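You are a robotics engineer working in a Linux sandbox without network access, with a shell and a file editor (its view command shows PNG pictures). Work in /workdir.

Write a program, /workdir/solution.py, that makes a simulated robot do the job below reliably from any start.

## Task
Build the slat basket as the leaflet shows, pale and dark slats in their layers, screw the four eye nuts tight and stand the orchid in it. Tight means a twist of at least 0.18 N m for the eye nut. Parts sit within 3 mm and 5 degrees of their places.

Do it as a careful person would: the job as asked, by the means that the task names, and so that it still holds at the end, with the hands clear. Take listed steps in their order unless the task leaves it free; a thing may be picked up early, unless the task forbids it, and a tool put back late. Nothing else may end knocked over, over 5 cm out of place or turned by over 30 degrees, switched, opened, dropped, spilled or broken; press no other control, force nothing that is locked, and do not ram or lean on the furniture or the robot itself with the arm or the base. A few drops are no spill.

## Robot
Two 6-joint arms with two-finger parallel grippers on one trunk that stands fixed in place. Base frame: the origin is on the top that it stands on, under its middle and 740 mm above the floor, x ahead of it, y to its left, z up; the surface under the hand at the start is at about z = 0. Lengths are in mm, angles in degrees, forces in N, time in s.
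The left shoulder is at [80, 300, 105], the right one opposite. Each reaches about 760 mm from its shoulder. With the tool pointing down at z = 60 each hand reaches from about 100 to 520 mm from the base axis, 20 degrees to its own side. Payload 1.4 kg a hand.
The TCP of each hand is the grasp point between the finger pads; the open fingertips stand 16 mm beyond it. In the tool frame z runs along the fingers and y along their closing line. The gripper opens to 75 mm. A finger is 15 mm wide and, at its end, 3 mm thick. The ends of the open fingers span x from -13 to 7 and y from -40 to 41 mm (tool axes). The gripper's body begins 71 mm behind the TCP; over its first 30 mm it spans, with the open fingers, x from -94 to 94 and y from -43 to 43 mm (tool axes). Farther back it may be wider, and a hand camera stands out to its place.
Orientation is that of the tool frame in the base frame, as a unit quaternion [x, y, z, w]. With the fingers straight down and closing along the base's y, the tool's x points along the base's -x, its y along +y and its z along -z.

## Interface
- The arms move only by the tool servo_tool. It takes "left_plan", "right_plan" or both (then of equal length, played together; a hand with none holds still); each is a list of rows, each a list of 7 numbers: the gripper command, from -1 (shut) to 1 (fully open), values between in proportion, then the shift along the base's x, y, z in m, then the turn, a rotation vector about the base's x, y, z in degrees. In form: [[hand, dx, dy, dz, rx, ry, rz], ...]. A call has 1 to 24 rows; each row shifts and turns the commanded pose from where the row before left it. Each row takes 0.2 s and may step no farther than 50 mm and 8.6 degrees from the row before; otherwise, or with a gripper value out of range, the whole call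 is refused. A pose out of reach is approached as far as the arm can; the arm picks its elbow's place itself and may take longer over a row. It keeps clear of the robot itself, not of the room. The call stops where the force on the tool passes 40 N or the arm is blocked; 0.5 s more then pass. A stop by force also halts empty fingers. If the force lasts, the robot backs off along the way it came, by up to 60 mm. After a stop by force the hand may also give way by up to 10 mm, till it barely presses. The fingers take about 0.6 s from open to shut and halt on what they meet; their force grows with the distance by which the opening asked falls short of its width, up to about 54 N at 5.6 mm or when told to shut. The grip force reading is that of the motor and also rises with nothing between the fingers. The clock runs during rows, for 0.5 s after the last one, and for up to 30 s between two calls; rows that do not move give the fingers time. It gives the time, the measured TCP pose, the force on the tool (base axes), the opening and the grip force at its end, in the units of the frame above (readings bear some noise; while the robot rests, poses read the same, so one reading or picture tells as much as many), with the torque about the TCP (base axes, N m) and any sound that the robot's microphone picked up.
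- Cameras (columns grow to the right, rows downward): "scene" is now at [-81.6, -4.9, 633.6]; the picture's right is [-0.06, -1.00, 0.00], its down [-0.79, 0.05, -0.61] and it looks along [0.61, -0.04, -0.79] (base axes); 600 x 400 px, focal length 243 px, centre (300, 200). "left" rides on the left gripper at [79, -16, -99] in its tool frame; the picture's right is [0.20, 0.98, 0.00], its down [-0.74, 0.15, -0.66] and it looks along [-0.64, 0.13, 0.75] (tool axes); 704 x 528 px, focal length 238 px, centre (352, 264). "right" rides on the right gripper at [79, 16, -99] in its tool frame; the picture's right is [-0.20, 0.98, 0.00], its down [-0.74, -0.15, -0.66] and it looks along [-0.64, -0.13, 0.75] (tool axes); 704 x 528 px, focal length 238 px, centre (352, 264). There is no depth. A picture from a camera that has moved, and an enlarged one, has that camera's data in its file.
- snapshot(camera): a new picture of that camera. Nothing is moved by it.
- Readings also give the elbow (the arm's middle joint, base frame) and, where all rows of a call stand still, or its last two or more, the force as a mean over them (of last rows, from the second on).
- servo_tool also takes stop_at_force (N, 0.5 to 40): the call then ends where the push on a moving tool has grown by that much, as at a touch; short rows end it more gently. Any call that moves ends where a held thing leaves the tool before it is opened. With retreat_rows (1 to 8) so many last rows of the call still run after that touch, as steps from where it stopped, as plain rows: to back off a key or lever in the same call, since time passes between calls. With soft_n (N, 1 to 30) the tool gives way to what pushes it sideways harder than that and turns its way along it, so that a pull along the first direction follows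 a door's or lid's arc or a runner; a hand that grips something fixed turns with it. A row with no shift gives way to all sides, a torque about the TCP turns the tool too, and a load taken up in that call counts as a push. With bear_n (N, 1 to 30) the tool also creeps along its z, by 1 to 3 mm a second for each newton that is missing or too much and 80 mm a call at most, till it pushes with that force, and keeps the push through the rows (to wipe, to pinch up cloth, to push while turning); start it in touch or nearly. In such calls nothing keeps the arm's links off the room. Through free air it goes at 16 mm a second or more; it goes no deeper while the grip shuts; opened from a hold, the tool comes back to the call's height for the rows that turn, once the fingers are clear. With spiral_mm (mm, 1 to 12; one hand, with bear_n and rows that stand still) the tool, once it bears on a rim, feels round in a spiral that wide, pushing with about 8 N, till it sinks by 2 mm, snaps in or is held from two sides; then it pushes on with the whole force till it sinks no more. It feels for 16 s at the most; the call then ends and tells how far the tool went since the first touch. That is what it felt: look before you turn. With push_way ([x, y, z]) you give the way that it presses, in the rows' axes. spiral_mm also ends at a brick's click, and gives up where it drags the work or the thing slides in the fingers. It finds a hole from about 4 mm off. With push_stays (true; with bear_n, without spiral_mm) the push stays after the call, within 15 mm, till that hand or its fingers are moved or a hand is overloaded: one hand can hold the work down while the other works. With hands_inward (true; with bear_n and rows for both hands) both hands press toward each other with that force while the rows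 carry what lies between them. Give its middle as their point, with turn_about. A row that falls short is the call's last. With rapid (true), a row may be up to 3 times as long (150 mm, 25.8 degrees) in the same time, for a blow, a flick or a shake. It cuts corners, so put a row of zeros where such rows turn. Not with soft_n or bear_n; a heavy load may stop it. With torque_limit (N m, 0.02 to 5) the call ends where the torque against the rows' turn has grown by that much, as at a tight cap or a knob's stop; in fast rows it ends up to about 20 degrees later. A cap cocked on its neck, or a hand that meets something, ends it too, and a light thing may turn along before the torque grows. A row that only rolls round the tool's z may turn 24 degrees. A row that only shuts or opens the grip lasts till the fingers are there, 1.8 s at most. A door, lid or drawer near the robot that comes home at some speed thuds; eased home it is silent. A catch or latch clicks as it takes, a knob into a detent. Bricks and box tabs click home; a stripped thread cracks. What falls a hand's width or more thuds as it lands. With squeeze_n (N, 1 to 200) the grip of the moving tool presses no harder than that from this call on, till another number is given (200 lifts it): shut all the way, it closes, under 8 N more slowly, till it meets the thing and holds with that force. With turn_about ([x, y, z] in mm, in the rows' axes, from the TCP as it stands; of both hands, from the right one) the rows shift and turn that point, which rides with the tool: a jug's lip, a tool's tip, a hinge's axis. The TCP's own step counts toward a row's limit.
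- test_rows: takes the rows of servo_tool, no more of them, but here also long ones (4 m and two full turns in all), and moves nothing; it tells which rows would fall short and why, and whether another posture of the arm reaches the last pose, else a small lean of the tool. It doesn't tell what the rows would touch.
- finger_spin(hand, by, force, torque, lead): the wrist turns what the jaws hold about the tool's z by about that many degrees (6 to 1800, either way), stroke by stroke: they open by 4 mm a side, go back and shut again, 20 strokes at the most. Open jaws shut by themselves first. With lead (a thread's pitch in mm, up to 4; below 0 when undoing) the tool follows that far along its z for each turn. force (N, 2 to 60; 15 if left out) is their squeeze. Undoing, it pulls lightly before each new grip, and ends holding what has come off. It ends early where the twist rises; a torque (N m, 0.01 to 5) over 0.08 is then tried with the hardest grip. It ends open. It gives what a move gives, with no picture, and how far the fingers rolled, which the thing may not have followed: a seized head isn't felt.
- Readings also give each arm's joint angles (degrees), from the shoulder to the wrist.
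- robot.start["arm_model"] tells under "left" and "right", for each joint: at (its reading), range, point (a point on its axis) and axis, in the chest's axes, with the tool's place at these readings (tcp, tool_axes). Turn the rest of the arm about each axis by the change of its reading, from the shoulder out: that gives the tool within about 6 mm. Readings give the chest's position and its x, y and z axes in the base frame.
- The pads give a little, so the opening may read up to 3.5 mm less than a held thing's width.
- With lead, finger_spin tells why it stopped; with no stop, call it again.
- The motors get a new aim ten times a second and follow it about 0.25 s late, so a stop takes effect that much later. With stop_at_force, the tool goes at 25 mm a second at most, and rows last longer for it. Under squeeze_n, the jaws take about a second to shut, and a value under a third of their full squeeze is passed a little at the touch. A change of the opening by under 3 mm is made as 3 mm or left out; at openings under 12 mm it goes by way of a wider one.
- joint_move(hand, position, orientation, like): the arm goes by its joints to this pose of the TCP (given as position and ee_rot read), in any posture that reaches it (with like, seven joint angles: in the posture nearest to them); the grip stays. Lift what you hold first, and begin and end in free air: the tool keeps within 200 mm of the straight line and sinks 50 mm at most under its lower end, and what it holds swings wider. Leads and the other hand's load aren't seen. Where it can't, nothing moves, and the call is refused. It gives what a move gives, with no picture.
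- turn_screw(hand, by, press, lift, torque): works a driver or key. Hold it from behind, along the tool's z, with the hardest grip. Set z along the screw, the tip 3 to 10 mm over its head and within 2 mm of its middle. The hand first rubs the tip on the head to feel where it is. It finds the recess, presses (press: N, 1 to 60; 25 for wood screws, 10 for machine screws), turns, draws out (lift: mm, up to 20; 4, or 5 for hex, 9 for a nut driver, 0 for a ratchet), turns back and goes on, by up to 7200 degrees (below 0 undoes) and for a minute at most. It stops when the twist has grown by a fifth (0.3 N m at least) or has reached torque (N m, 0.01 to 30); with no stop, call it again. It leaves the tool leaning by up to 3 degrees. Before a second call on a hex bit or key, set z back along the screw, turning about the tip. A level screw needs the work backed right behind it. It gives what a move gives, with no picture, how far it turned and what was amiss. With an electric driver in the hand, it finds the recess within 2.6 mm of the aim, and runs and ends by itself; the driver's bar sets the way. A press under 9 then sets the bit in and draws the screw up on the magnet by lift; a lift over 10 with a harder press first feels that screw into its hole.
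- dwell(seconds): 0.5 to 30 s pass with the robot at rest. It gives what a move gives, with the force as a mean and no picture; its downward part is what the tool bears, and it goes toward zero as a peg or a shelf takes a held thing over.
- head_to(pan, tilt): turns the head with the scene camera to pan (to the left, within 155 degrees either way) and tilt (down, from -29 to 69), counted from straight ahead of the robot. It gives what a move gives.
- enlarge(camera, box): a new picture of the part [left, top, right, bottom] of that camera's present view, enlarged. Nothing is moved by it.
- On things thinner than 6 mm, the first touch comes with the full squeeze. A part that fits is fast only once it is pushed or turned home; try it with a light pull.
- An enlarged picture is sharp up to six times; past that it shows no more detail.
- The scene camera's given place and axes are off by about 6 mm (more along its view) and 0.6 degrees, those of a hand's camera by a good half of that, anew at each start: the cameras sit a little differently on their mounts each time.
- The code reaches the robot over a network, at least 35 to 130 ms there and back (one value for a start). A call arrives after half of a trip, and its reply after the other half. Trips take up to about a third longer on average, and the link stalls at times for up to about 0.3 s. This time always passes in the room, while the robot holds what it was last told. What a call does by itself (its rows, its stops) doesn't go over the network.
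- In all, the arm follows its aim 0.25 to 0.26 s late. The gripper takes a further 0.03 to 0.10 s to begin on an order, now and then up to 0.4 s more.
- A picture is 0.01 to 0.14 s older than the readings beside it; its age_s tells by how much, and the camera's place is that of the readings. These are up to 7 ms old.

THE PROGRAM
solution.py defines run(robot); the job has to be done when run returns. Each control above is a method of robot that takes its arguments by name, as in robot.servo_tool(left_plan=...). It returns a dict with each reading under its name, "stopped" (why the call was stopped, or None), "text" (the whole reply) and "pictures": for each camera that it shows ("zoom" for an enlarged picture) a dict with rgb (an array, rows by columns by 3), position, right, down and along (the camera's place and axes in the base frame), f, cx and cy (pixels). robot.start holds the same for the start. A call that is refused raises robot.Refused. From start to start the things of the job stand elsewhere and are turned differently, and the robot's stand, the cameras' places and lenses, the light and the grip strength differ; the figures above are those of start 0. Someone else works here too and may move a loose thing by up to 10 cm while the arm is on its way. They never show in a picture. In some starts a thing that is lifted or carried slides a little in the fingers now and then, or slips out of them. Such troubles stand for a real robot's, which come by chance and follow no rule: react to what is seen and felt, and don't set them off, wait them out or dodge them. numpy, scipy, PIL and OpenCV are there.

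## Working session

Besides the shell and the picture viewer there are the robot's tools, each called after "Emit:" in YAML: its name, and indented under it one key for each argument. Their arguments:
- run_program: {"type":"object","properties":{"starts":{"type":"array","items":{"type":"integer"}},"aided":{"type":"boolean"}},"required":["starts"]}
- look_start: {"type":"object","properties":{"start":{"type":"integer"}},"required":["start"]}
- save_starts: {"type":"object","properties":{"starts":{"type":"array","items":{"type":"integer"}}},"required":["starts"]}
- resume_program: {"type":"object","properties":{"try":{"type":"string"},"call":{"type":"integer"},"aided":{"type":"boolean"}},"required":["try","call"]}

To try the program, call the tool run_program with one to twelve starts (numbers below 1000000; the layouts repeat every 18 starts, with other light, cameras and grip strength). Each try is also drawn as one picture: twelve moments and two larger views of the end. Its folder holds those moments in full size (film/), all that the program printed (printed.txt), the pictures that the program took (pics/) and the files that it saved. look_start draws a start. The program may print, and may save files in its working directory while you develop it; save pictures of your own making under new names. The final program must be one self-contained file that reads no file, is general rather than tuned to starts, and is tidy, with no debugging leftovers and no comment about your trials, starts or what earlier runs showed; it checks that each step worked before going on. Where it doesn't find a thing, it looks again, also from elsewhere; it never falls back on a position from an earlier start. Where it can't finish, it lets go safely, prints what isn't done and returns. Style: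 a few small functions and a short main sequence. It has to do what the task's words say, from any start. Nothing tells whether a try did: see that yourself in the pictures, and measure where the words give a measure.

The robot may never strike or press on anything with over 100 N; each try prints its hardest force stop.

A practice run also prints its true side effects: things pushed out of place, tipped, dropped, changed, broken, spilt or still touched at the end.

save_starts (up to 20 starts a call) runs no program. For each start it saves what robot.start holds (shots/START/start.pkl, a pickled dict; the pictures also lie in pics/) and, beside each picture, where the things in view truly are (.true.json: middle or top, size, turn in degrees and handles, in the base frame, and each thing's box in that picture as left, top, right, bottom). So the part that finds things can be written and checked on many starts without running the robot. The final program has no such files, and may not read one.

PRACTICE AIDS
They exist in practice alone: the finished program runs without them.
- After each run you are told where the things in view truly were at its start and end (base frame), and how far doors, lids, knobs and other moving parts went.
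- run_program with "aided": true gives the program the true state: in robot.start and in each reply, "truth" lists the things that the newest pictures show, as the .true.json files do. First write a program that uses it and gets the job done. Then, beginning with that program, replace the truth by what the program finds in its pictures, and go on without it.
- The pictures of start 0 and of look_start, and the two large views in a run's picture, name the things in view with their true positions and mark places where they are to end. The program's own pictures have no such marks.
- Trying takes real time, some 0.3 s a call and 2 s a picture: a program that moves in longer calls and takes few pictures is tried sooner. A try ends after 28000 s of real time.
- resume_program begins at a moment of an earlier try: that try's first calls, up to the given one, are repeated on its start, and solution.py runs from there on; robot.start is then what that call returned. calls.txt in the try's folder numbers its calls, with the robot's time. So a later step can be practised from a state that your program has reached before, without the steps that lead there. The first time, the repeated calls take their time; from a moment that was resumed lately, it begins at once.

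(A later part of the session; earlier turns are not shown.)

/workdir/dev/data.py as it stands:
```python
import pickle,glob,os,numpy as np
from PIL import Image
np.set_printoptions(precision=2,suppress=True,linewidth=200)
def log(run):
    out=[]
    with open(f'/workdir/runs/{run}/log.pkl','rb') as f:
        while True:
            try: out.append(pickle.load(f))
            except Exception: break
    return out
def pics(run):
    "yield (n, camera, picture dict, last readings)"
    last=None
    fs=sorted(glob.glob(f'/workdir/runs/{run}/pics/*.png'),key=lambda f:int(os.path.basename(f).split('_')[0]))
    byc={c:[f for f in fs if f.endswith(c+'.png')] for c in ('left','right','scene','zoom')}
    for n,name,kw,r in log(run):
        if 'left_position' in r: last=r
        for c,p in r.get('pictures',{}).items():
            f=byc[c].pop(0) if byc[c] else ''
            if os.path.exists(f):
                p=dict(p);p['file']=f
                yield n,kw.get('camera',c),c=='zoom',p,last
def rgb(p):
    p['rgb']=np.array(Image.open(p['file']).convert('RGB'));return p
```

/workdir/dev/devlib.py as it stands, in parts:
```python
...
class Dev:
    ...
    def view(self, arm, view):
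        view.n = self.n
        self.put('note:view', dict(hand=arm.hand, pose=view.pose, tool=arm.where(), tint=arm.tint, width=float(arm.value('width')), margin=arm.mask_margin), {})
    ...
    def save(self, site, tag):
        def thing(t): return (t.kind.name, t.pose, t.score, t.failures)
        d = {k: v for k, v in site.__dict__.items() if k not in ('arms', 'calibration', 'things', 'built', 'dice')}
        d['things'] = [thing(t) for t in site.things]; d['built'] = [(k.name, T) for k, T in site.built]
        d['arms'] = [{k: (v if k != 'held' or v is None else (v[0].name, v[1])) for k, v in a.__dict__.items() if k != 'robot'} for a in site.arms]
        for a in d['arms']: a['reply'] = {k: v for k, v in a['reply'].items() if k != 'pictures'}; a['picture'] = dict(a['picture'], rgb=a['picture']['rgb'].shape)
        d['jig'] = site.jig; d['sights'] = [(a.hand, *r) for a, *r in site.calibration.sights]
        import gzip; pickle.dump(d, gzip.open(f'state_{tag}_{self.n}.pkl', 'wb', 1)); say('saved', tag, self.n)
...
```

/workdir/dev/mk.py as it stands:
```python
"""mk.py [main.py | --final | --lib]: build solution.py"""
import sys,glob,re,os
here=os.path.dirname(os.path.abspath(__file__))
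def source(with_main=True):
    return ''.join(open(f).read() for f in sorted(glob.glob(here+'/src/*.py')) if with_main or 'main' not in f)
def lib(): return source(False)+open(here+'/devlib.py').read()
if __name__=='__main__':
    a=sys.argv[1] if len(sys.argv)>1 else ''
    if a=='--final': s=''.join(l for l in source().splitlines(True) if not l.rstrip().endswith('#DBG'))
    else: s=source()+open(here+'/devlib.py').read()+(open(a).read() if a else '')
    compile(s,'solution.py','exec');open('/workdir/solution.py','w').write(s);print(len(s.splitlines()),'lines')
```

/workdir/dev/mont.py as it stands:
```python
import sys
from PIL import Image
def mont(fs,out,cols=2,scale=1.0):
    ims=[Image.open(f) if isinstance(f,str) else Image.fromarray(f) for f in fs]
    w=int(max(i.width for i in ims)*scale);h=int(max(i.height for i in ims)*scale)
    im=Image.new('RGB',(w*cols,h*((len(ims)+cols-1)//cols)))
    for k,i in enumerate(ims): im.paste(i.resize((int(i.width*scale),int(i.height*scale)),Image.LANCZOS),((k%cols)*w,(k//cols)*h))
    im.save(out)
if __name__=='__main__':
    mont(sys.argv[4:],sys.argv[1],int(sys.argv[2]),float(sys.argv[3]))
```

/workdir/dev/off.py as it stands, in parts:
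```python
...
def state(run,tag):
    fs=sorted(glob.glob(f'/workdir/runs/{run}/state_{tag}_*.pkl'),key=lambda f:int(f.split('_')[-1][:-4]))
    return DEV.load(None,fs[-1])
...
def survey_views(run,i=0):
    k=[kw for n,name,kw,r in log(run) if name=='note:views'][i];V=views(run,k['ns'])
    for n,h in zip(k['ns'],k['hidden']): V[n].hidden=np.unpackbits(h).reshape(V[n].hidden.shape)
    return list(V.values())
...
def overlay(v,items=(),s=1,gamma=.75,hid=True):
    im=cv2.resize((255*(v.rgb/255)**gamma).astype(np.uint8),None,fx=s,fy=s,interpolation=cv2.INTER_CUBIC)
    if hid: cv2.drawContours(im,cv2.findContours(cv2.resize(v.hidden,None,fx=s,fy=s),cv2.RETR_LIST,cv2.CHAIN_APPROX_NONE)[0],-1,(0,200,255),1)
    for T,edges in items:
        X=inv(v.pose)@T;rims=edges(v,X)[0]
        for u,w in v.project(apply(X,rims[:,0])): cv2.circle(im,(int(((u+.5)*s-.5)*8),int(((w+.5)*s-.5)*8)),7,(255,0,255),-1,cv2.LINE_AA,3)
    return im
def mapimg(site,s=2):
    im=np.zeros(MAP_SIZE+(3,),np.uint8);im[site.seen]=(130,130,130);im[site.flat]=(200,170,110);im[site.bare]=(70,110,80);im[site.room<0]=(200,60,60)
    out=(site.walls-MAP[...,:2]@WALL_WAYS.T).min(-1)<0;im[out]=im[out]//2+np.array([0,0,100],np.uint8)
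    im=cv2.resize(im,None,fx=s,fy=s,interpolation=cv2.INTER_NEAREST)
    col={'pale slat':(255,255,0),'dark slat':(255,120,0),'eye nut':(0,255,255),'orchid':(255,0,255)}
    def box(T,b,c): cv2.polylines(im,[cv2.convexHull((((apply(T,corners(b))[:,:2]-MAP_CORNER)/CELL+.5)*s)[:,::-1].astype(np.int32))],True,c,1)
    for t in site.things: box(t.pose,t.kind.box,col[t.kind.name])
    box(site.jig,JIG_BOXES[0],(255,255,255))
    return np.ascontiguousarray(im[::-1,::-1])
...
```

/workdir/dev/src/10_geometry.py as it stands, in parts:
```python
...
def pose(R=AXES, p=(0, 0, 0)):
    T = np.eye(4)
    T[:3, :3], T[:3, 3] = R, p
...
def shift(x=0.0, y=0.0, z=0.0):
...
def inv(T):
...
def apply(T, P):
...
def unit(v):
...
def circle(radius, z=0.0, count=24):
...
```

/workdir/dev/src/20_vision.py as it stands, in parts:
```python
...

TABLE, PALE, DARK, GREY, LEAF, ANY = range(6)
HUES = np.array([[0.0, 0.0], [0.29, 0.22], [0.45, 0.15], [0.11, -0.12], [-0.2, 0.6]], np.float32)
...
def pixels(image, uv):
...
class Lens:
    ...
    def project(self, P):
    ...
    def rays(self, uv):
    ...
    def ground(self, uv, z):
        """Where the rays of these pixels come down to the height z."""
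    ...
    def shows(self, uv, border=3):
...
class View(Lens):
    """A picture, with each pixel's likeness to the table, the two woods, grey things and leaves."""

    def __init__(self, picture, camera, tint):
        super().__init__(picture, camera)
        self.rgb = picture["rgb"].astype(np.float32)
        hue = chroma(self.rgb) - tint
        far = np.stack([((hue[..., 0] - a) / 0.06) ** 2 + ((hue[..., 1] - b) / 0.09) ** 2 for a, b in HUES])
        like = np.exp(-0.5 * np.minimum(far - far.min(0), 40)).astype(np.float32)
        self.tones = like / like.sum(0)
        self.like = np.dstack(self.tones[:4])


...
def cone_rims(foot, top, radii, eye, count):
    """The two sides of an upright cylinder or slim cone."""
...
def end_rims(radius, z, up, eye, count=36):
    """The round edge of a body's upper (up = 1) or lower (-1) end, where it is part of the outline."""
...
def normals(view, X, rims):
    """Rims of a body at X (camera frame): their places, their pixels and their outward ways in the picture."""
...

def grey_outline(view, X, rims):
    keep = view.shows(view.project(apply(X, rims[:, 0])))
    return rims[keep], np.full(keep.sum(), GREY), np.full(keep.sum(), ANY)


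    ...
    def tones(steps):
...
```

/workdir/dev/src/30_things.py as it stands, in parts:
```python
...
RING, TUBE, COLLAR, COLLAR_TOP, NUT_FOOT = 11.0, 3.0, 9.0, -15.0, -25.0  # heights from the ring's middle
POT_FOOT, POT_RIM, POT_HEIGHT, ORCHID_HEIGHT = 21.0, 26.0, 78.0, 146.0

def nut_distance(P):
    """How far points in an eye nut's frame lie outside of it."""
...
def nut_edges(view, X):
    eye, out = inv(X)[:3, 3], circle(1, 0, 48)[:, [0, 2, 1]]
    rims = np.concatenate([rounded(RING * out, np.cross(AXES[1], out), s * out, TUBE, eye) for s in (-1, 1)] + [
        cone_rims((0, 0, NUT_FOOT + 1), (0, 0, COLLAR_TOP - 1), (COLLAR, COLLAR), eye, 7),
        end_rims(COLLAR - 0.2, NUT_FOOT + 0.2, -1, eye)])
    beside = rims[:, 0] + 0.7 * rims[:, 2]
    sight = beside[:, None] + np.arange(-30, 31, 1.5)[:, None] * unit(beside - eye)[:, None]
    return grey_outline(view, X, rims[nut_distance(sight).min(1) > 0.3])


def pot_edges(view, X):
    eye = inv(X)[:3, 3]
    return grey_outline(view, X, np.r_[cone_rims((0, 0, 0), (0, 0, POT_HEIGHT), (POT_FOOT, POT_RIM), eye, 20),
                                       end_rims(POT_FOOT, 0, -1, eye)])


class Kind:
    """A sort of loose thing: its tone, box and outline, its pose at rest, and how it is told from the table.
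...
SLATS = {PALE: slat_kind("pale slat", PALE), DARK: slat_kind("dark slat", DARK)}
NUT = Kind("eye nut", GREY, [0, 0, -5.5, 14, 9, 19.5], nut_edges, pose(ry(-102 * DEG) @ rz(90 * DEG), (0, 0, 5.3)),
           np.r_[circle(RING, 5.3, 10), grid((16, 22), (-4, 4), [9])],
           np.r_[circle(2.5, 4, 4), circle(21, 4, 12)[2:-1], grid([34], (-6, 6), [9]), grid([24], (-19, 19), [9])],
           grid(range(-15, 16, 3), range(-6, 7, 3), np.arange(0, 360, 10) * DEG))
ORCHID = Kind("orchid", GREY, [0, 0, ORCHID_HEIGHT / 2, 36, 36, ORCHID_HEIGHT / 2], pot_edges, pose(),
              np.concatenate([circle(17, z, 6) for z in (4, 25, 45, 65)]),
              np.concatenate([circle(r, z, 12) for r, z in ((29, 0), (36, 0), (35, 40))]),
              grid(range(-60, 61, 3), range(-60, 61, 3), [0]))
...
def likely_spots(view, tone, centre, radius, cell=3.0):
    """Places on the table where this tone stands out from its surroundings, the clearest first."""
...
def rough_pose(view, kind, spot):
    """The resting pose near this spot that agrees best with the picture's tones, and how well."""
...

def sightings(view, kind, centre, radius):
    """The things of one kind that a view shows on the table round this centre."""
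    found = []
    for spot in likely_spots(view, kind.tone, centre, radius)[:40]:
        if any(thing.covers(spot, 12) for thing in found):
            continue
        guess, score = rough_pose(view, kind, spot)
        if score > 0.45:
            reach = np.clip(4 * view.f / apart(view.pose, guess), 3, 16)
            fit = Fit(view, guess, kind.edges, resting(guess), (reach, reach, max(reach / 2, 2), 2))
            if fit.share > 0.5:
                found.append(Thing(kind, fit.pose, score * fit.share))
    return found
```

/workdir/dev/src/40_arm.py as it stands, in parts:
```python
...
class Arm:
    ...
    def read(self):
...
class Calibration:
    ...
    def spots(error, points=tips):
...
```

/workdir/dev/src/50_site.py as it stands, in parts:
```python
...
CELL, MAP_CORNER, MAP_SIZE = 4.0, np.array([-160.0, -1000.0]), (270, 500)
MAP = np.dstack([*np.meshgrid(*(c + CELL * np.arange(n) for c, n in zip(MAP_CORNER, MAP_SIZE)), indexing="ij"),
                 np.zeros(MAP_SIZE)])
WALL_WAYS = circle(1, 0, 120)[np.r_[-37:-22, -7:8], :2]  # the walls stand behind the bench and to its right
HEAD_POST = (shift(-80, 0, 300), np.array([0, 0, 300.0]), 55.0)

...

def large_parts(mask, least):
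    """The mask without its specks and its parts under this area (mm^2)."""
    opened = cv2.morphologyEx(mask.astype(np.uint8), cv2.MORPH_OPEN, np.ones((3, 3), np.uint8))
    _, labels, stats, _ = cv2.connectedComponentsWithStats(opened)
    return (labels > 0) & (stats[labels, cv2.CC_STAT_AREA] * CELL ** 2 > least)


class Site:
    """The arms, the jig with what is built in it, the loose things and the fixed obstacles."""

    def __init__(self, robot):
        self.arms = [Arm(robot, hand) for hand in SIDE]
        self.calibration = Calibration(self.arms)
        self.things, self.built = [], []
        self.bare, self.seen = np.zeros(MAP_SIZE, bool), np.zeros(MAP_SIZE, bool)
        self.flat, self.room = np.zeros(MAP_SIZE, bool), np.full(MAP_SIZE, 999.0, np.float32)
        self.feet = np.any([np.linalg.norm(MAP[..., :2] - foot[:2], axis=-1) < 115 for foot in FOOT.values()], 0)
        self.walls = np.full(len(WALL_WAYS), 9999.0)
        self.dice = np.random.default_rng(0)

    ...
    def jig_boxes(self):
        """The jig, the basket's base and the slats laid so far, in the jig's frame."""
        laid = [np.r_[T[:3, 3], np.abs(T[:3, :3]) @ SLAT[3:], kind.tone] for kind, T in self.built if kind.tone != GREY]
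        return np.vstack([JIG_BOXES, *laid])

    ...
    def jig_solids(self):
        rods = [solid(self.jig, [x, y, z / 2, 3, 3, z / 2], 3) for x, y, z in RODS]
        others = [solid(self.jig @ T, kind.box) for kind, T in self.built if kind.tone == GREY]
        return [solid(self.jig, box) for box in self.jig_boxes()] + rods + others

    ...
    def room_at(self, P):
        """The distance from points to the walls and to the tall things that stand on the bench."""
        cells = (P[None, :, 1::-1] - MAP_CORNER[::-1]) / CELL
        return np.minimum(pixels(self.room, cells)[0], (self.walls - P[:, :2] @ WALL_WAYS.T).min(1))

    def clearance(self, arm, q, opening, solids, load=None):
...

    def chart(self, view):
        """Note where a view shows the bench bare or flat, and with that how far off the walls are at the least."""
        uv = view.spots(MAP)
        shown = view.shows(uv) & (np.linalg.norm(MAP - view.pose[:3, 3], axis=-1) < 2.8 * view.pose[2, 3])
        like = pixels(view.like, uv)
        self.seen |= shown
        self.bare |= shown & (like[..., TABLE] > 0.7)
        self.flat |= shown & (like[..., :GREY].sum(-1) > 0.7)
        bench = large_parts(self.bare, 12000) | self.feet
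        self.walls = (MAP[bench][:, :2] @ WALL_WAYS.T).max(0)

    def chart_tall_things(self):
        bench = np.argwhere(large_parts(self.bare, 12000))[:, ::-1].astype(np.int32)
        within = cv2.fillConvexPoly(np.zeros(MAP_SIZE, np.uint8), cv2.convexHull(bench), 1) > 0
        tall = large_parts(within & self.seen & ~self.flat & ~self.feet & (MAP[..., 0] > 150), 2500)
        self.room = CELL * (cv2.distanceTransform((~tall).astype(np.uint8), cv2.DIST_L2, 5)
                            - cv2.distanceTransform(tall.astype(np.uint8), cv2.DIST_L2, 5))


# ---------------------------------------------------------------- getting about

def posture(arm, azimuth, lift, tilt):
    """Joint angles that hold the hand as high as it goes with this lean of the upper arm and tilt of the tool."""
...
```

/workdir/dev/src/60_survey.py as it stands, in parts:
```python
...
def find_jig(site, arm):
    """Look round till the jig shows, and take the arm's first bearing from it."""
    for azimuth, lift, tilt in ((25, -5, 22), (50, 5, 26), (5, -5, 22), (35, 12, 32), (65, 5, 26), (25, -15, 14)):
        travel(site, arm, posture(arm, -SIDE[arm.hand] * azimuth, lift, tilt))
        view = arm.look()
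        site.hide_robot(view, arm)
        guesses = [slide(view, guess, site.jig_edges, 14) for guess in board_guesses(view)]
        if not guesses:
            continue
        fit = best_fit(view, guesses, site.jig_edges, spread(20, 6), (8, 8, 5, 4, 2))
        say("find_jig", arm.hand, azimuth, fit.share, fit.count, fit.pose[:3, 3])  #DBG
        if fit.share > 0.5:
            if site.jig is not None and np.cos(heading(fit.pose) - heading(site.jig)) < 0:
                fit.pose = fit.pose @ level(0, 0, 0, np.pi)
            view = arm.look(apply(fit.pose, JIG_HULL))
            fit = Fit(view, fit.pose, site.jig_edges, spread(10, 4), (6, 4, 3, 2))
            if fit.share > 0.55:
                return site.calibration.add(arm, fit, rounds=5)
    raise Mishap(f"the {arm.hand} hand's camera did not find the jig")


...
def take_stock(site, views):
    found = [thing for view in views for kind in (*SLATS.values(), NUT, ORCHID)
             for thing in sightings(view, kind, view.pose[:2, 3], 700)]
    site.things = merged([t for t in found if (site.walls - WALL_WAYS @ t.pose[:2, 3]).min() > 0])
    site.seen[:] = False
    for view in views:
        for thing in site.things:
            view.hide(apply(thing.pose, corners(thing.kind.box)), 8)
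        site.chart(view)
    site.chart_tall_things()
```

View /tmp/m.png

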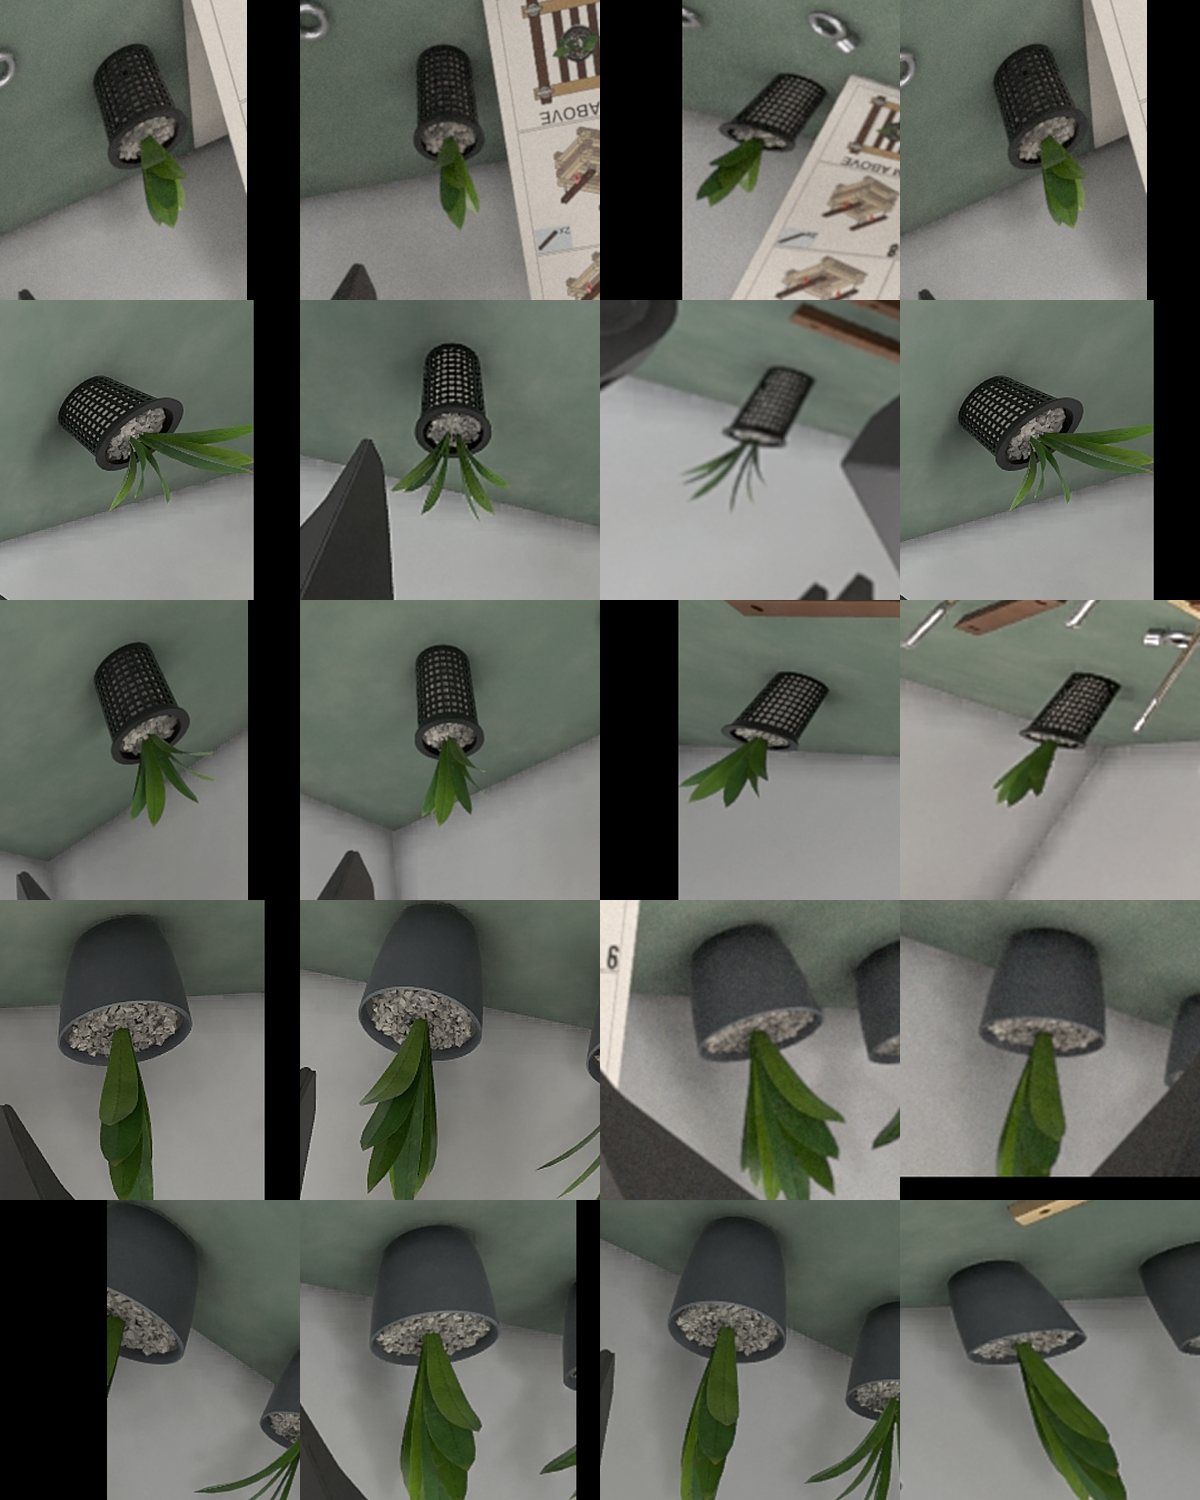

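```bash
cd /workdir/dev; cat > /tmp/a.py <<'E'
import sys; sys.path.insert(0,'/workdir/dev')
from off import *
V=survey_views('012_start0')
print([(v.n,v.hand,v.pose[:3,3].round().tolist(),round(v.f)) for v in V])
c=[v for v in V if v.shows(v.spots(np.array([[560,-100,100.]]))).all()]
mont([overlay(v) for v in c[:6]],'/tmp/m.png',2)
print([v.n for v in c])
print(cv2.remap(np.zeros((5,5,6),np.float32),np.ones((2,2),np.float32),np.ones((2,2),np.float32),cv2.INTER_LINEAR,borderMode=cv2.BORDER_REPLICATE).shape,cv2.__version__)
E
python3 /tmp/a.py
```

```text
[(84, 'left', [167.0, 287.0, 267.0], 238), (86, 'left', [291.0, 287.0, 324.0], 461), (88, 'left', [277.0, 387.0, 323.0], 461), (90, 'left', [138.0, 375.0, 266.0], 238), (92, 'left', [221.0, 473.0, 325.0], 461), (94, 'left', [133.0, 525.0, 323.0], 461), (96, 'left', [57.0, 415.0, 265.0], 238), (98, 'left', [34.0, 535.0, 322.0], 461), (100, 'left', [155.0, 241.0, 268.0], 238), (102, 'left', [265.0, 189.0, 322.0], 461), (104, 'left', [118.0, 207.0, 266.0], 238), (106, 'left', [196.0, 114.0, 325.0], 461), (108, 'left', [80.0, 193.0, 265.0], 238), (110, 'left', [116.0, 77.0, 321.0], 461), (113, 'right', [159.0, -283.0, 272.0], 238), (115, 'right', [283.0, -281.0, 326.0], 461), (117, 'right', [271.0, -378.0, 327.0], 461), (119, 'right', [139.0, -367.0, 271.0], 238), (121, 'right', [218.0, -459.0, 324.0], 461), (123, 'right', [134.0, -510.0, 325.0], 461), (125, 'right', [61.0, -404.0, 272.0], 238), (127, 'right', [39.0, -522.0, 328.0], 461), (129, 'right', [142.0, -240.0, 273.0], 238), (131, 'right', [251.0, -188.0, 326.0], 461), (133, 'right', [111.0, -213.0, 271.0], 238), (135, 'right', [189.0, -118.0, 323.0], 461), (137, 'right', [72.0, -197.0, 273.0], 238), (139, 'right', [108.0, -82.0, 326.0], 461)]
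[84, 102, 106, 115, 131, 135, 137]
(2, 2, 6) 4.12.0
```

View /tmp/m.png

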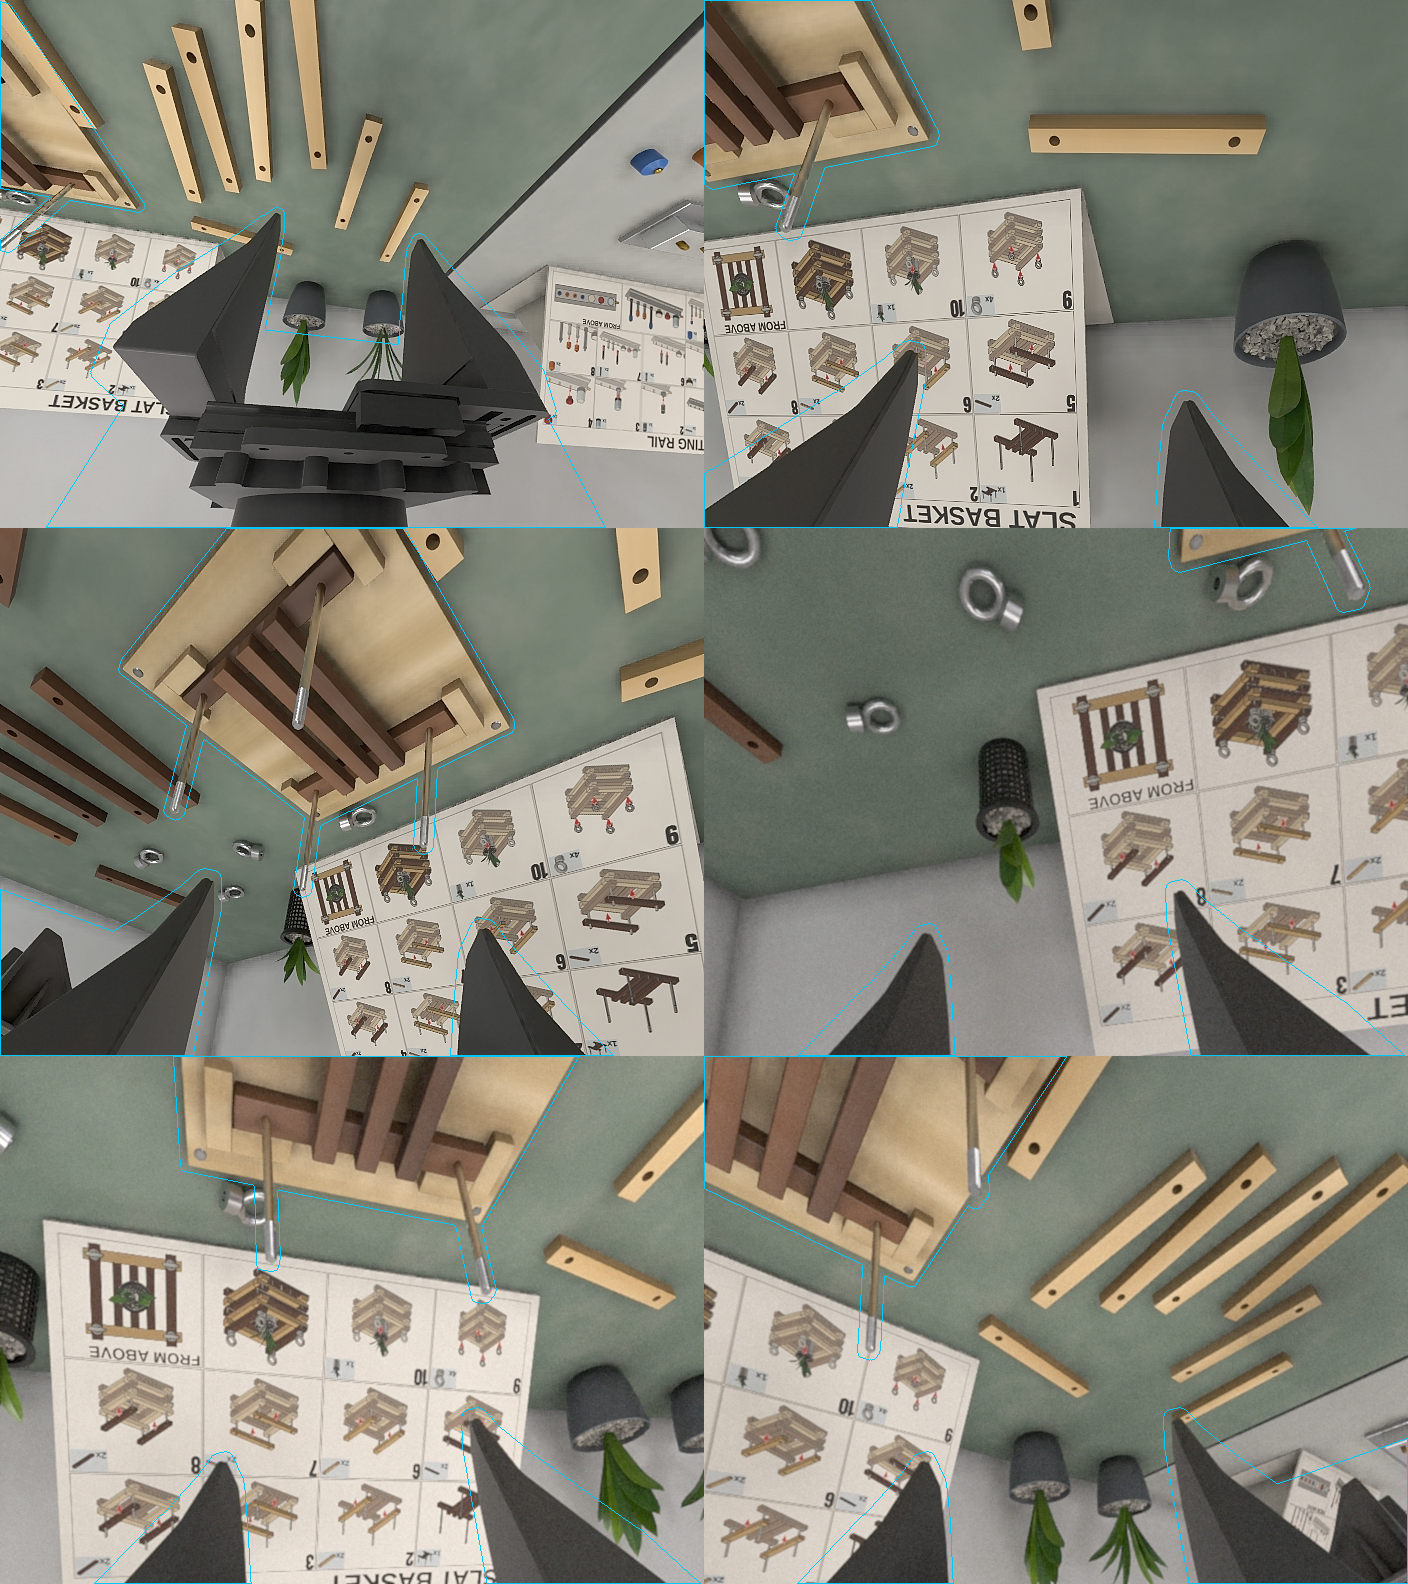

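```bash
cd /workdir/dev; cat > /tmp/a.py <<'E'
import sys; sys.path.insert(0,'/workdir/dev')
from off import *
V={v.n:v for v in survey_views('012_start0')}
def plane(n,a,b):
    v=V[n];r=v.rays(np.array([a,b],float))@v.pose[:3,:3].T;return unit(np.cross(*r)),v.ground(np.array(a,float),0)
E=[plane(102,(377,189),(387,520)),plane(131,(44,164),(60,527)),plane(115,(333,159),(401,527)),plane(131,(539,240),(513,527)),plane(106,(675,190),(703,330))]
for n,p in E: print(n,p)
d=np.linalg.svd(np.array([n for n,p in E]))[2][-1];print(d,np.degrees(np.arctan(d[0]/d[2])))
# pot
from scipy.optimize import least_squares
V8=survey_views('012_start8')
ims=[]
for VV,p in ((V8,(223,-581)),(list(V.values()),(600,-356))):
  for v in VV:
    P=np.array([[p[0],p[1],0],[p[0],p[1],80.]]);uv=v.spots(P)
    if v.shows(uv).all():
        g=v.rgb.mean(-1);tb=np.median(g[(v.tones[TABLE]>.7)&(v.hidden==0)])
        m=uv.mean(0);h=np.linalg.norm(uv[0]-uv[1])*1.2
        M=np.array([[300/2/h,0,150-m[0]*150/h],[0,300/2/h,150-m[1]*150/h]])
        r=cv2.GaussianBlur(cv2.morphologyEx(g,cv2.MORPH_OPEN,np.ones((5,5))),(0,0),.8)/tb
        print(v.n,tb,np.percentile(pixels(r,v.spots(np.linspace(P[0],P[1]*[1,1,.7],20))[None])[0],[10,50,90]))
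        ims+=[cv2.warpAffine(v.rgb.astype(np.uint8),M,(300,300)),np.repeat(cv2.warpAffine((np.clip((.7-r)/.2,0,1)*255).astype(np.uint8),M,(300,300))[...,None],3,2)]
mont(ims[:12],'/tmp/m.png',6,.8)
E
python3 /tmp/a.py
```

```text
[-0.18 -0.98  0.1 ] [543.92 103.29   0.  ]
[-0.26 -0.96  0.14] [ 542.9  -313.49    0.  ]
[-0.05 -1.    0.06] [ 540.38 -312.11    0.  ]
[ 0.52 -0.81 -0.27] [542.44 110.97   0.  ]
[-0.   -1.    0.02] [545.82 106.6    0.  ]
[-0.47 -0.01 -0.88] 28.24705086280641
104 98.0 [0.41 0.44 0.47]
113 86.333336 [0.01 0.03 0.27]
119 85.333336 [0.01 0.03 0.43]
125 91.0 [0.06 0.08 0.22]
113 91.333336 [0.31 0.36 0.39]
115 73.0 [0.16 0.18 0.25]
117 77.666664 [0.16 0.2  0.27]
119 87.666664 [0.18 0.27 0.3 ]
133 90.666664 [0.22 0.26 0.33]
```

View /tmp/m.png

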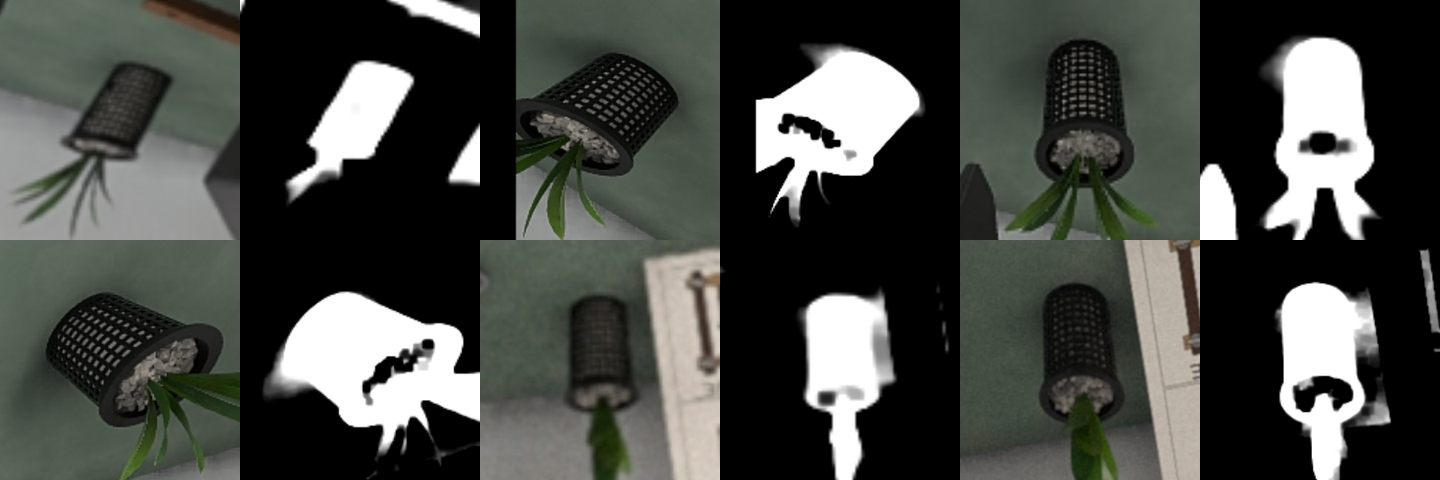

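```bash
cd /workdir/dev; cat > /tmp/a.py <<'E'
import sys; sys.path.insert(0,'/workdir/dev')
from off import *
from scipy.optimize import minimize
ims=[]
for run,ns,p in (('012_start8',(113,119,125),(223,-581)),('012_start7',None,(363,-298)),('012_start2',None,(501,-504))):
  for v in survey_views(run):
    P=np.array([[p[0],p[1],0],[p[0],p[1],80.]]);uv=v.spots(P)
    if not(v.shows(uv,40).all() and np.linalg.norm(uv[0]-uv[1])>55): continue
    g=v.rgb.mean(-1);tb=np.median(g[(v.tones[TABLE]>.7)&(v.hidden==0)])
    r=cv2.GaussianBlur(cv2.morphologyEx(g,cv2.MORPH_OPEN,np.ones((3,3))),(0,0),.8)/tb
    def rims(a):
        X=inv(v.pose)@shift(a[0],a[1]);eye=inv(X)[:3,3]
        fl=end_rims(26,a[4],1,eye);
        return X,np.r_[cone_rims((0,0,2),(0,0,55),(a[2],a[3]),eye,20),end_rims(a[2],0,-1,eye),fl]
    def cost(a):
        X,R_=rims(a);_,u,n=normals(v,X,R_)
        return np.mean(np.minimum(pixels(r,(u-1.*n)[None]),1)-np.minimum(pixels(r,(u+1.*n)[None]),1))
    best=min((minimize(cost,[p[0]+dx,p[1]+dy,19.5,21.5,H],method='Powell',options=dict(direc=np.eye(5)*.5,maxiter=6)) for dx in(-3,3) for dy in (-3,3) for H in (70,76)),key=lambda o:o.fun)
    print(run,v.n,best.x,round(best.fun,2))
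    X,R_=rims(best.x);m=uv.mean(0);h=np.linalg.norm(uv[0]-uv[1])*1.1
    M=np.array([[300/2/h,0,150-m[0]*150/h],[0,300/2/h,150-m[1]*150/h]]);im=cv2.warpAffine((255*(v.rgb/255)**.7).astype(np.uint8),M,(300,300),flags=cv2.INTER_CUBIC)
    for u in v.project(apply(X,R_[:,0]))@M[:,:2].T+M[:,2]: cv2.circle(im,tuple(np.round(u).astype(int).tolist()),1,(255,0,255),-1)
    ims.append(im)
mont(ims[:10],'/tmp/m.png',5,1)
E
python3 /tmp/a.py
```

```text
012_start8 125 [ 225.86 -582.07   21.92   23.64   74.04] -0.36
012_start7 106 [ 356.82 -291.96   21.76   23.29   72.56] -0.39
012_start7 110 [ 361.91 -300.71   22.11   24.1    67.3 ] -0.32
012_start2 115 [ 500.17 -503.     21.23   23.19   70.31] -0.24
012_start2 117 [ 504.41 -504.92   21.89   23.5    73.44] -0.32
```

View /tmp/m.png

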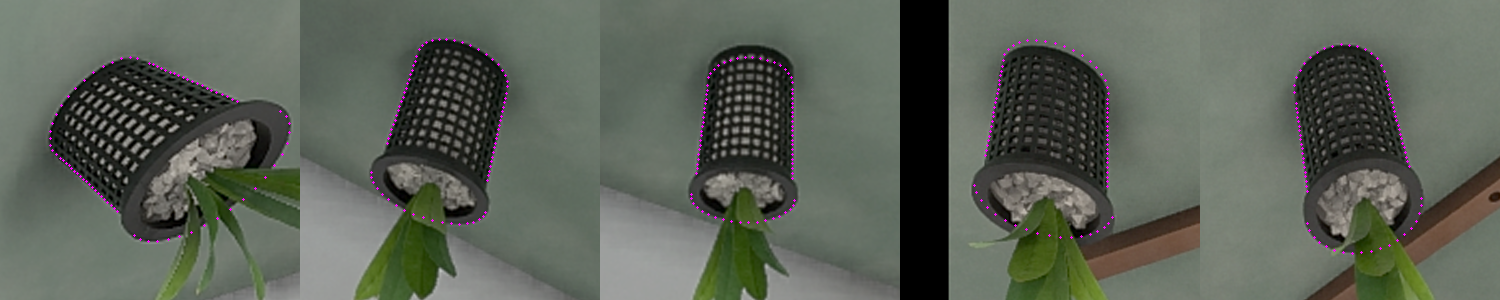

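```bash
cd /workdir/dev; python3 - <<'E'
import re
def sub(f,a,b):
    s=open(f).read(); assert s.count(a)==1,(f,a,s.count(a)); open(f,'w').write(s.replace(a,b))
f='src/20_vision.py'
sub(f,'TABLE, PALE, DARK, GREY, LEAF, ANY = range(6)','TABLE, PALE, DARK, GREY, LEAF, BLACK, ANY = range(7)')
sub(f,'''    """A picture, with each pixel's likeness to the table, the two woods, grey things and leaves."""''','''    """A picture, with each pixel's likeness to the table, the two woods, grey things, leaves and black mesh."""''')
sub(f,'''        self.tones = like / like.sum(0)
        self.like = np.dstack(self.tones[:4])
''','''        like, light = like / like.sum(0), self.rgb.mean(-1)
        table = np.median(np.append(light[like[TABLE] > 0.7], 90))
        mesh = cv2.GaussianBlur(cv2.morphologyEx(light, cv2.MORPH_OPEN, np.ones((5, 5))), (0, 0), 0.8) / table
        red = np.clip((self.rgb[..., 0] - self.rgb[..., 1]) / table / 0.08 - 0.5, 0, 1)
        self.tones = np.float32([*like, np.clip((0.62 - mesh) / 0.17, 0, 1) * (1 - red)])
        self.like = np.dstack(self.tones)
''')
sub(f,'''def grey_outline(view, X, rims):
    keep = view.shows(view.project(apply(X, rims[:, 0])))
    return rims[keep], np.full(keep.sum(), GREY), np.full(keep.sum(), ANY)''','''def plain_outline(view, X, rims, tone):
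    keep = view.shows(view.project(apply(X, rims[:, 0])))
    return rims[keep], np.full(keep.sum(), tone), np.full(keep.sum(), ANY)''')
f='src/30_things.py'
sub(f,'POT_FOOT, POT_RIM, POT_HEIGHT, ORCHID_HEIGHT = 21.0, 26.0, 78.0, 146.0','POT_FOOT, POT_WAIST, POT_RIM, POT_HEIGHT, ORCHID_HEIGHT = 21.0, 22.5, 26.0, 73.0, 146.0')
sub(f,'return grey_outline(view, X, rims[nut_distance(sight).min(1) > 0.3])','return plain_outline(view, X, rims[nut_distance(sight).min(1) > 0.3], GREY)')
sub(f,'''    return grey_outline(view, X, np.r_[cone_rims((0, 0, 0), (0, 0, POT_HEIGHT), (POT_FOOT, POT_RIM), eye, 20),
                                       end_rims(POT_FOOT, 0, -1, eye)])''','''    return plain_outline(view, X, np.r_[cone_rims((0, 0, 2), (0, 0, 52), (POT_FOOT, POT_WAIST), eye, 16),
                                        end_rims(POT_FOOT, 0, -1, eye)], BLACK)''')
sub(f,'''ORCHID = Kind("orchid", GREY,''','''ORCHID = Kind("orchid", BLACK,''')
sub(f,'''np.concatenate([circle(17, z, 6) for z in (4, 25, 45, 65)]),
              np.concatenate([circle(r, z, 12) for r, z in ((29, 0), (36, 0), (35, 40))]),''','''np.concatenate([circle(17, z, 6) for z in (3, 15, 30, 45)]),
              np.concatenate([circle(r, z, 12) for r, z in ((28, 0), (36, 0), (33, 30))]),''')
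sub(f,'''            if fit.share > 0.5:
                found.append''','''            if fit.share > 0.5 and on_the_bench(view, kind, fit.pose):
                found.append''')
sub(f,'''def sightings(''','''def on_the_bench(view, kind, T):
    """Whether the bench shows round a thing, as it does not round a drawing of it."""
    uv = view.spots(apply(T @ inv(kind.rest), kind.probes[kind.votes < 0] * [1.2, 1.2, 0]))
    return view.shows(uv) @ (pixels(view.tones[TABLE], uv[None])[0] - 0.25) > 0


def sightings(''')
f='src/50_site.py'
sub(f,'''        self.bare, self.seen = np.zeros(MAP_SIZE, bool), np.zeros(MAP_SIZE, bool)
        self.flat, self.room = np.zeros(MAP_SIZE, bool), np.full(MAP_SIZE, 999.0, np.float32)
''','''        self.seen, self.bare = np.zeros((2, *MAP_SIZE))
        self.bench, self.room = np.zeros(MAP_SIZE, bool), np.full((2, *MAP_SIZE), 999.0, np.float32)
''')
sub(f,'''        """The distance from points to the walls and to the tall things that stand on the bench."""
        cells = (P[None, :, 1::-1] - MAP_CORNER[::-1]) / CELL
        return np.minimum(pixels(self.room, cells)[0], (self.walls - P[:, :2] @ WALL_WAYS.T).min(1))
''','''        """The distance from points to the walls, to the leaflet (which leans back) and to other tall things."""
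        gaps = [(self.walls - P[:, :2] @ WALL_WAYS.T).min(1)]
        for room, lean in zip(self.room, (LEAFLET_LEAN, 0)):
            gaps.append(pixels(room, (P[:, :2] - P[:, 2:] * [lean, 0] - MAP_CORNER)[None, :, ::-1] / CELL)[0])
        return np.min(gaps, 0)
''')
s=open(f).read();a=s.index('    def chart(self, view):');b=s.index('\n\n# ---------------------------------------------------------------- getting about')
s=s[:a]+'''    def chart(self, view):
        """Note where a view shows the bench bare, and with that how far off the walls are at the least."""
        uv = view.spots(MAP)
        shown = view.shows(uv) & (np.linalg.norm(MAP - view.pose[:3, 3], axis=-1) < 2.8 * view.pose[2, 3])
        self.seen += shown
        self.bare += shown & (pixels(view.tones[TABLE], uv) > 0.6)
        self.bench |= large_parts(self.bare > 0, 12000, 3)
        self.walls = (MAP[self.bench | self.feet][:, :2] @ WALL_WAYS.T).max(0)

    def chart_tall_things(self):
        """What hides the bench from nearly all sides is tall, and the largest such thing is the leaflet."""
        hull = cv2.convexHull(np.argwhere(self.bench)[:, ::-1].astype(np.int32))
        within = (cv2.fillConvexPoly(np.zeros(MAP_SIZE, np.uint8), hull, 1) > 0) & (MAP[..., 0] > 150) & ~self.feet
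        tall = large_parts(within & (self.bare < 0.3 * self.seen), 900, 7)
        leaflet = large_parts(tall, 30000, 1)
        self.room = np.array([signed_distance(leaflet), signed_distance(tall & ~leaflet)])
'''+s[b:]
a=s.index('def large_parts');b=s.index('class Site')
s=s[:a]+'''def large_parts(mask, least, width):
    """The mask without what is narrower than so many cells, and without its parts under this area (mm^2)."""
    disc = cv2.getStructuringElement(cv2.MORPH_ELLIPSE, (width, width))
    _, labels, stats, _ = cv2.connectedComponentsWithStats(cv2.morphologyEx(mask.astype(np.uint8), cv2.MORPH_OPEN, disc))
    return (labels > 0) & (stats[labels, cv2.CC_STAT_AREA] * CELL ** 2 > least)


def signed_distance(mask):
    outside, inside = (cv2.distanceTransform(m.astype(np.uint8), cv2.DIST_L2, 5) for m in (~mask, mask))
    return CELL * (np.minimum(outside, 250) - inside - 0.5)


'''+s[b:]
s=s.replace("HEAD_POST = ","LEAFLET_LEAN = 0.4\nHEAD_POST = ")
s=s.replace("for kind, T in self.built if kind.tone != GREY]","for kind, T in self.built if kind.tone in SLATS]").replace("for kind, T in self.built if kind.tone == GREY]","for kind, T in self.built if kind.tone not in SLATS]")
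open(f,'w').write(s)
sub('src/60_survey.py','    site.seen[:] = False\n','    site.seen[:] = site.bare[:] = 0\n')
sub('off.py',"im[site.seen]=(130,130,130);im[site.flat]=(200,170,110);im[site.bare]=(70,110,80);im[site.room<0]=(200,60,60)","im[site.seen>0]=(130,130,130);im[site.bare>0]=(100,120,100);im[site.bare>.3*site.seen]=(70,110,80);im[site.room[0]<0]=(200,60,60);im[site.room[1]<0]=(230,130,60)")
E
cat > /tmp/a.py <<'E'
import sys; sys.path.insert(0,'/workdir/dev')
from off import *
from multiprocessing import Pool
def job(i):
    s=state(f'012_start{i}','survey');V=survey_views(f'012_start{i}')
    s.seen,s.bare=np.zeros((2,*MAP_SIZE));s.bench=np.zeros(MAP_SIZE,bool)
    for v in V: s.chart(v)
    t=time.time();take_stock(s,V)
    print(i,[sum(t.kind is k for t in s.things) for k in (*SLATS.values(), NUT, ORCHID)],round(time.time()-t),[(t.kind.name[:3],t.pose[:2,3].round().tolist(),round(float(t.score),2)) for t in s.things if t.kind in (NUT,ORCHID)])
    return mapimg(s,1)
ims=Pool(2).map(job,(0,7,2,4,13,8))
Image.fromarray(np.vstack([np.hstack(ims[:3]),np.hstack(ims[3:])])).save('/tmp/maps.png')
E
OMP_NUM_THREADS=1 python3 /tmp/a.py
```

```text
7 [8, 6, 4, 1] 10 [('orc', [355.0, -290.0], 0.67), ('eye', [500.0, 42.0], 0.56), ('eye', [535.0, -104.0], 0.54), ('eye', [571.0, -211.0], 0.54), ('eye', [392.0, -167.0], 0.48)]
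2 [8, 6, 3, 1] 13 [('orc', [509.0, -507.0], 0.66), ('eye', [415.0, -278.0], 0.42), ('eye', [464.0, -338.0], 0.4), ('eye', [252.0, -136.0], 0.36)]
13 [8, 6, 4, 2] 13 [('orc', [603.0, -467.0], 0.65), ('eye', [442.0, -609.0], 0.51), ('eye', [631.0, -583.0], 0.43), ('eye', [574.0, -578.0], 0.41), ('eye', [514.0, -541.0], 0.29), ('orc', [640.0, -520.0], 0.29)]
0 [8, 6, 4, 1] 12 [('eye', [469.0, -332.0], 0.69), ('eye', [412.0, -455.0], 0.63), ('orc', [598.0, -357.0], 0.58), ('eye', [499.0, -165.0], 0.52), ('eye', [530.0, -435.0], 0.49)]
4 [8, 6, 4, 1] 13 [('orc', [559.0, -596.0], 0.69), ('eye', [609.0, -463.0], 0.47), ('eye', [496.0, -384.0], 0.39), ('eye', [497.0, -271.0], 0.33), ('eye', [399.0, -678.0], 0.29)]
8 [8, 6, 3, 1] 13 [('orc', [224.0, -578.0], 0.65), ('eye', [519.0, -92.0], 0.49), ('eye', [554.0, -423.0], 0.46), ('eye', [618.0, -446.0], 0.35)]
```

View /tmp/maps.png

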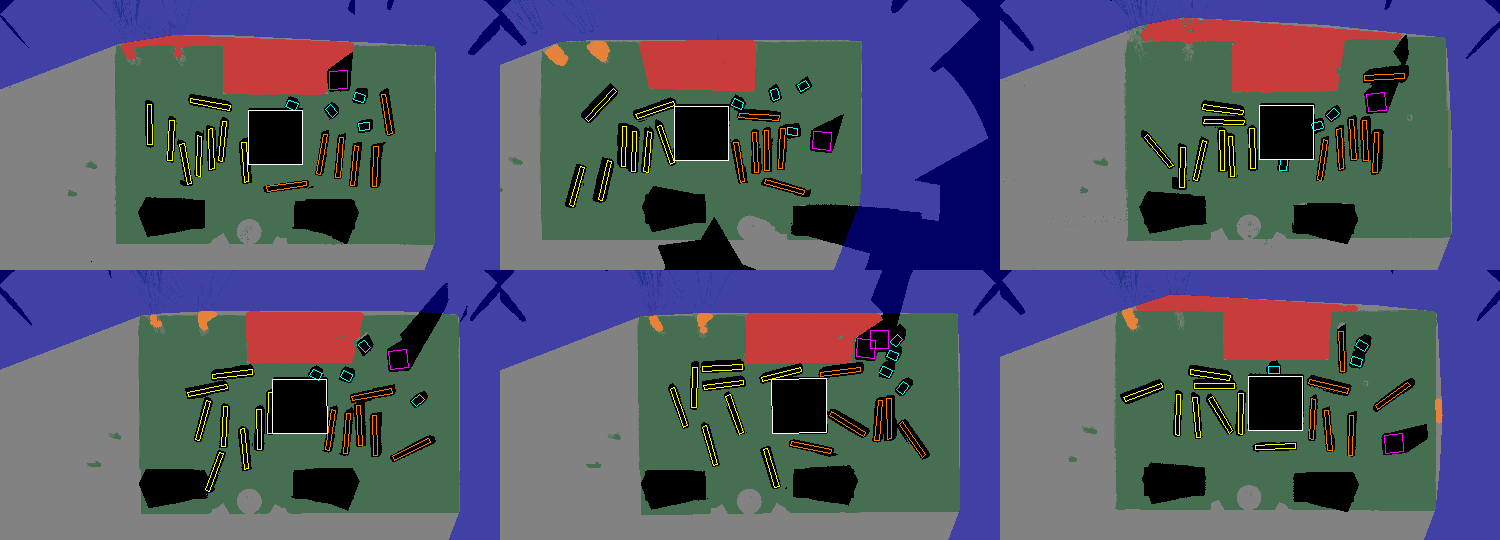

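```bash
cd /workdir/dev; cat > /tmp/a.py <<'E'
import sys; sys.path.insert(0,'/workdir/dev')
from off import *
ims=[]
def crop(v,P,mm,imgs):
    m=v.spots(np.array(P,float));h=mm*v.f/np.linalg.norm(P-v.pose[:3,3])
    M=np.array([[100/h,0,100-m[0]*100/h],[0,100/h,100-m[1]*100/h]])
    return [cv2.warpAffine(np.ascontiguousarray(i),M,(200,200),flags=cv2.INTER_CUBIC) for i in imgs]
for run,P,mm in (('012_start8',(458,-458,7),35),('012_start2',(445,-640,7),35),('012_start4',(399,-678,7),35),('012_start2',(700,330,70),110)):
    V=[v for v in survey_views(run) if v.shows(v.spots(np.array(P,float)),20)]
    V.sort(key=lambda v:-v.f/np.linalg.norm(P-v.pose[:3,3]))
    for v in (V*4)[:4]:
        t=(255*np.dstack([v.tones[GREY],v.tones[TABLE]*.5,v.tones[LEAF]])).astype(np.uint8)
        ims+=crop(v,np.array(P),mm,[(255*(v.rgb/255)**.8).astype(np.uint8),t])
        if mm<50:
            print(run,v.n,[round(float(rough_pose(v,NUT,s)[1]),2) for s in likely_spots(v,GREY,P,30)],[round(float(t.score),2) for t in sightings(v,NUT,P,30)])
mont(ims,'/tmp/m.png',8)
E
python3 /tmp/a.py
```

```text
012_start8 117 [0.72] []
012_start8 115 [0.65] []
012_start8 106 [0.38] []
012_start8 110 [0.36] []
012_start2 121 [0.76] [0.39]
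012_start2 117 [0.73] []
012_start2 110 [] []
012_start2 106 [] []
012_start4 121 [0.73] []
012_start4 117 [0.71] []
012_start4 110 [] []
012_start4 106 [] []
```

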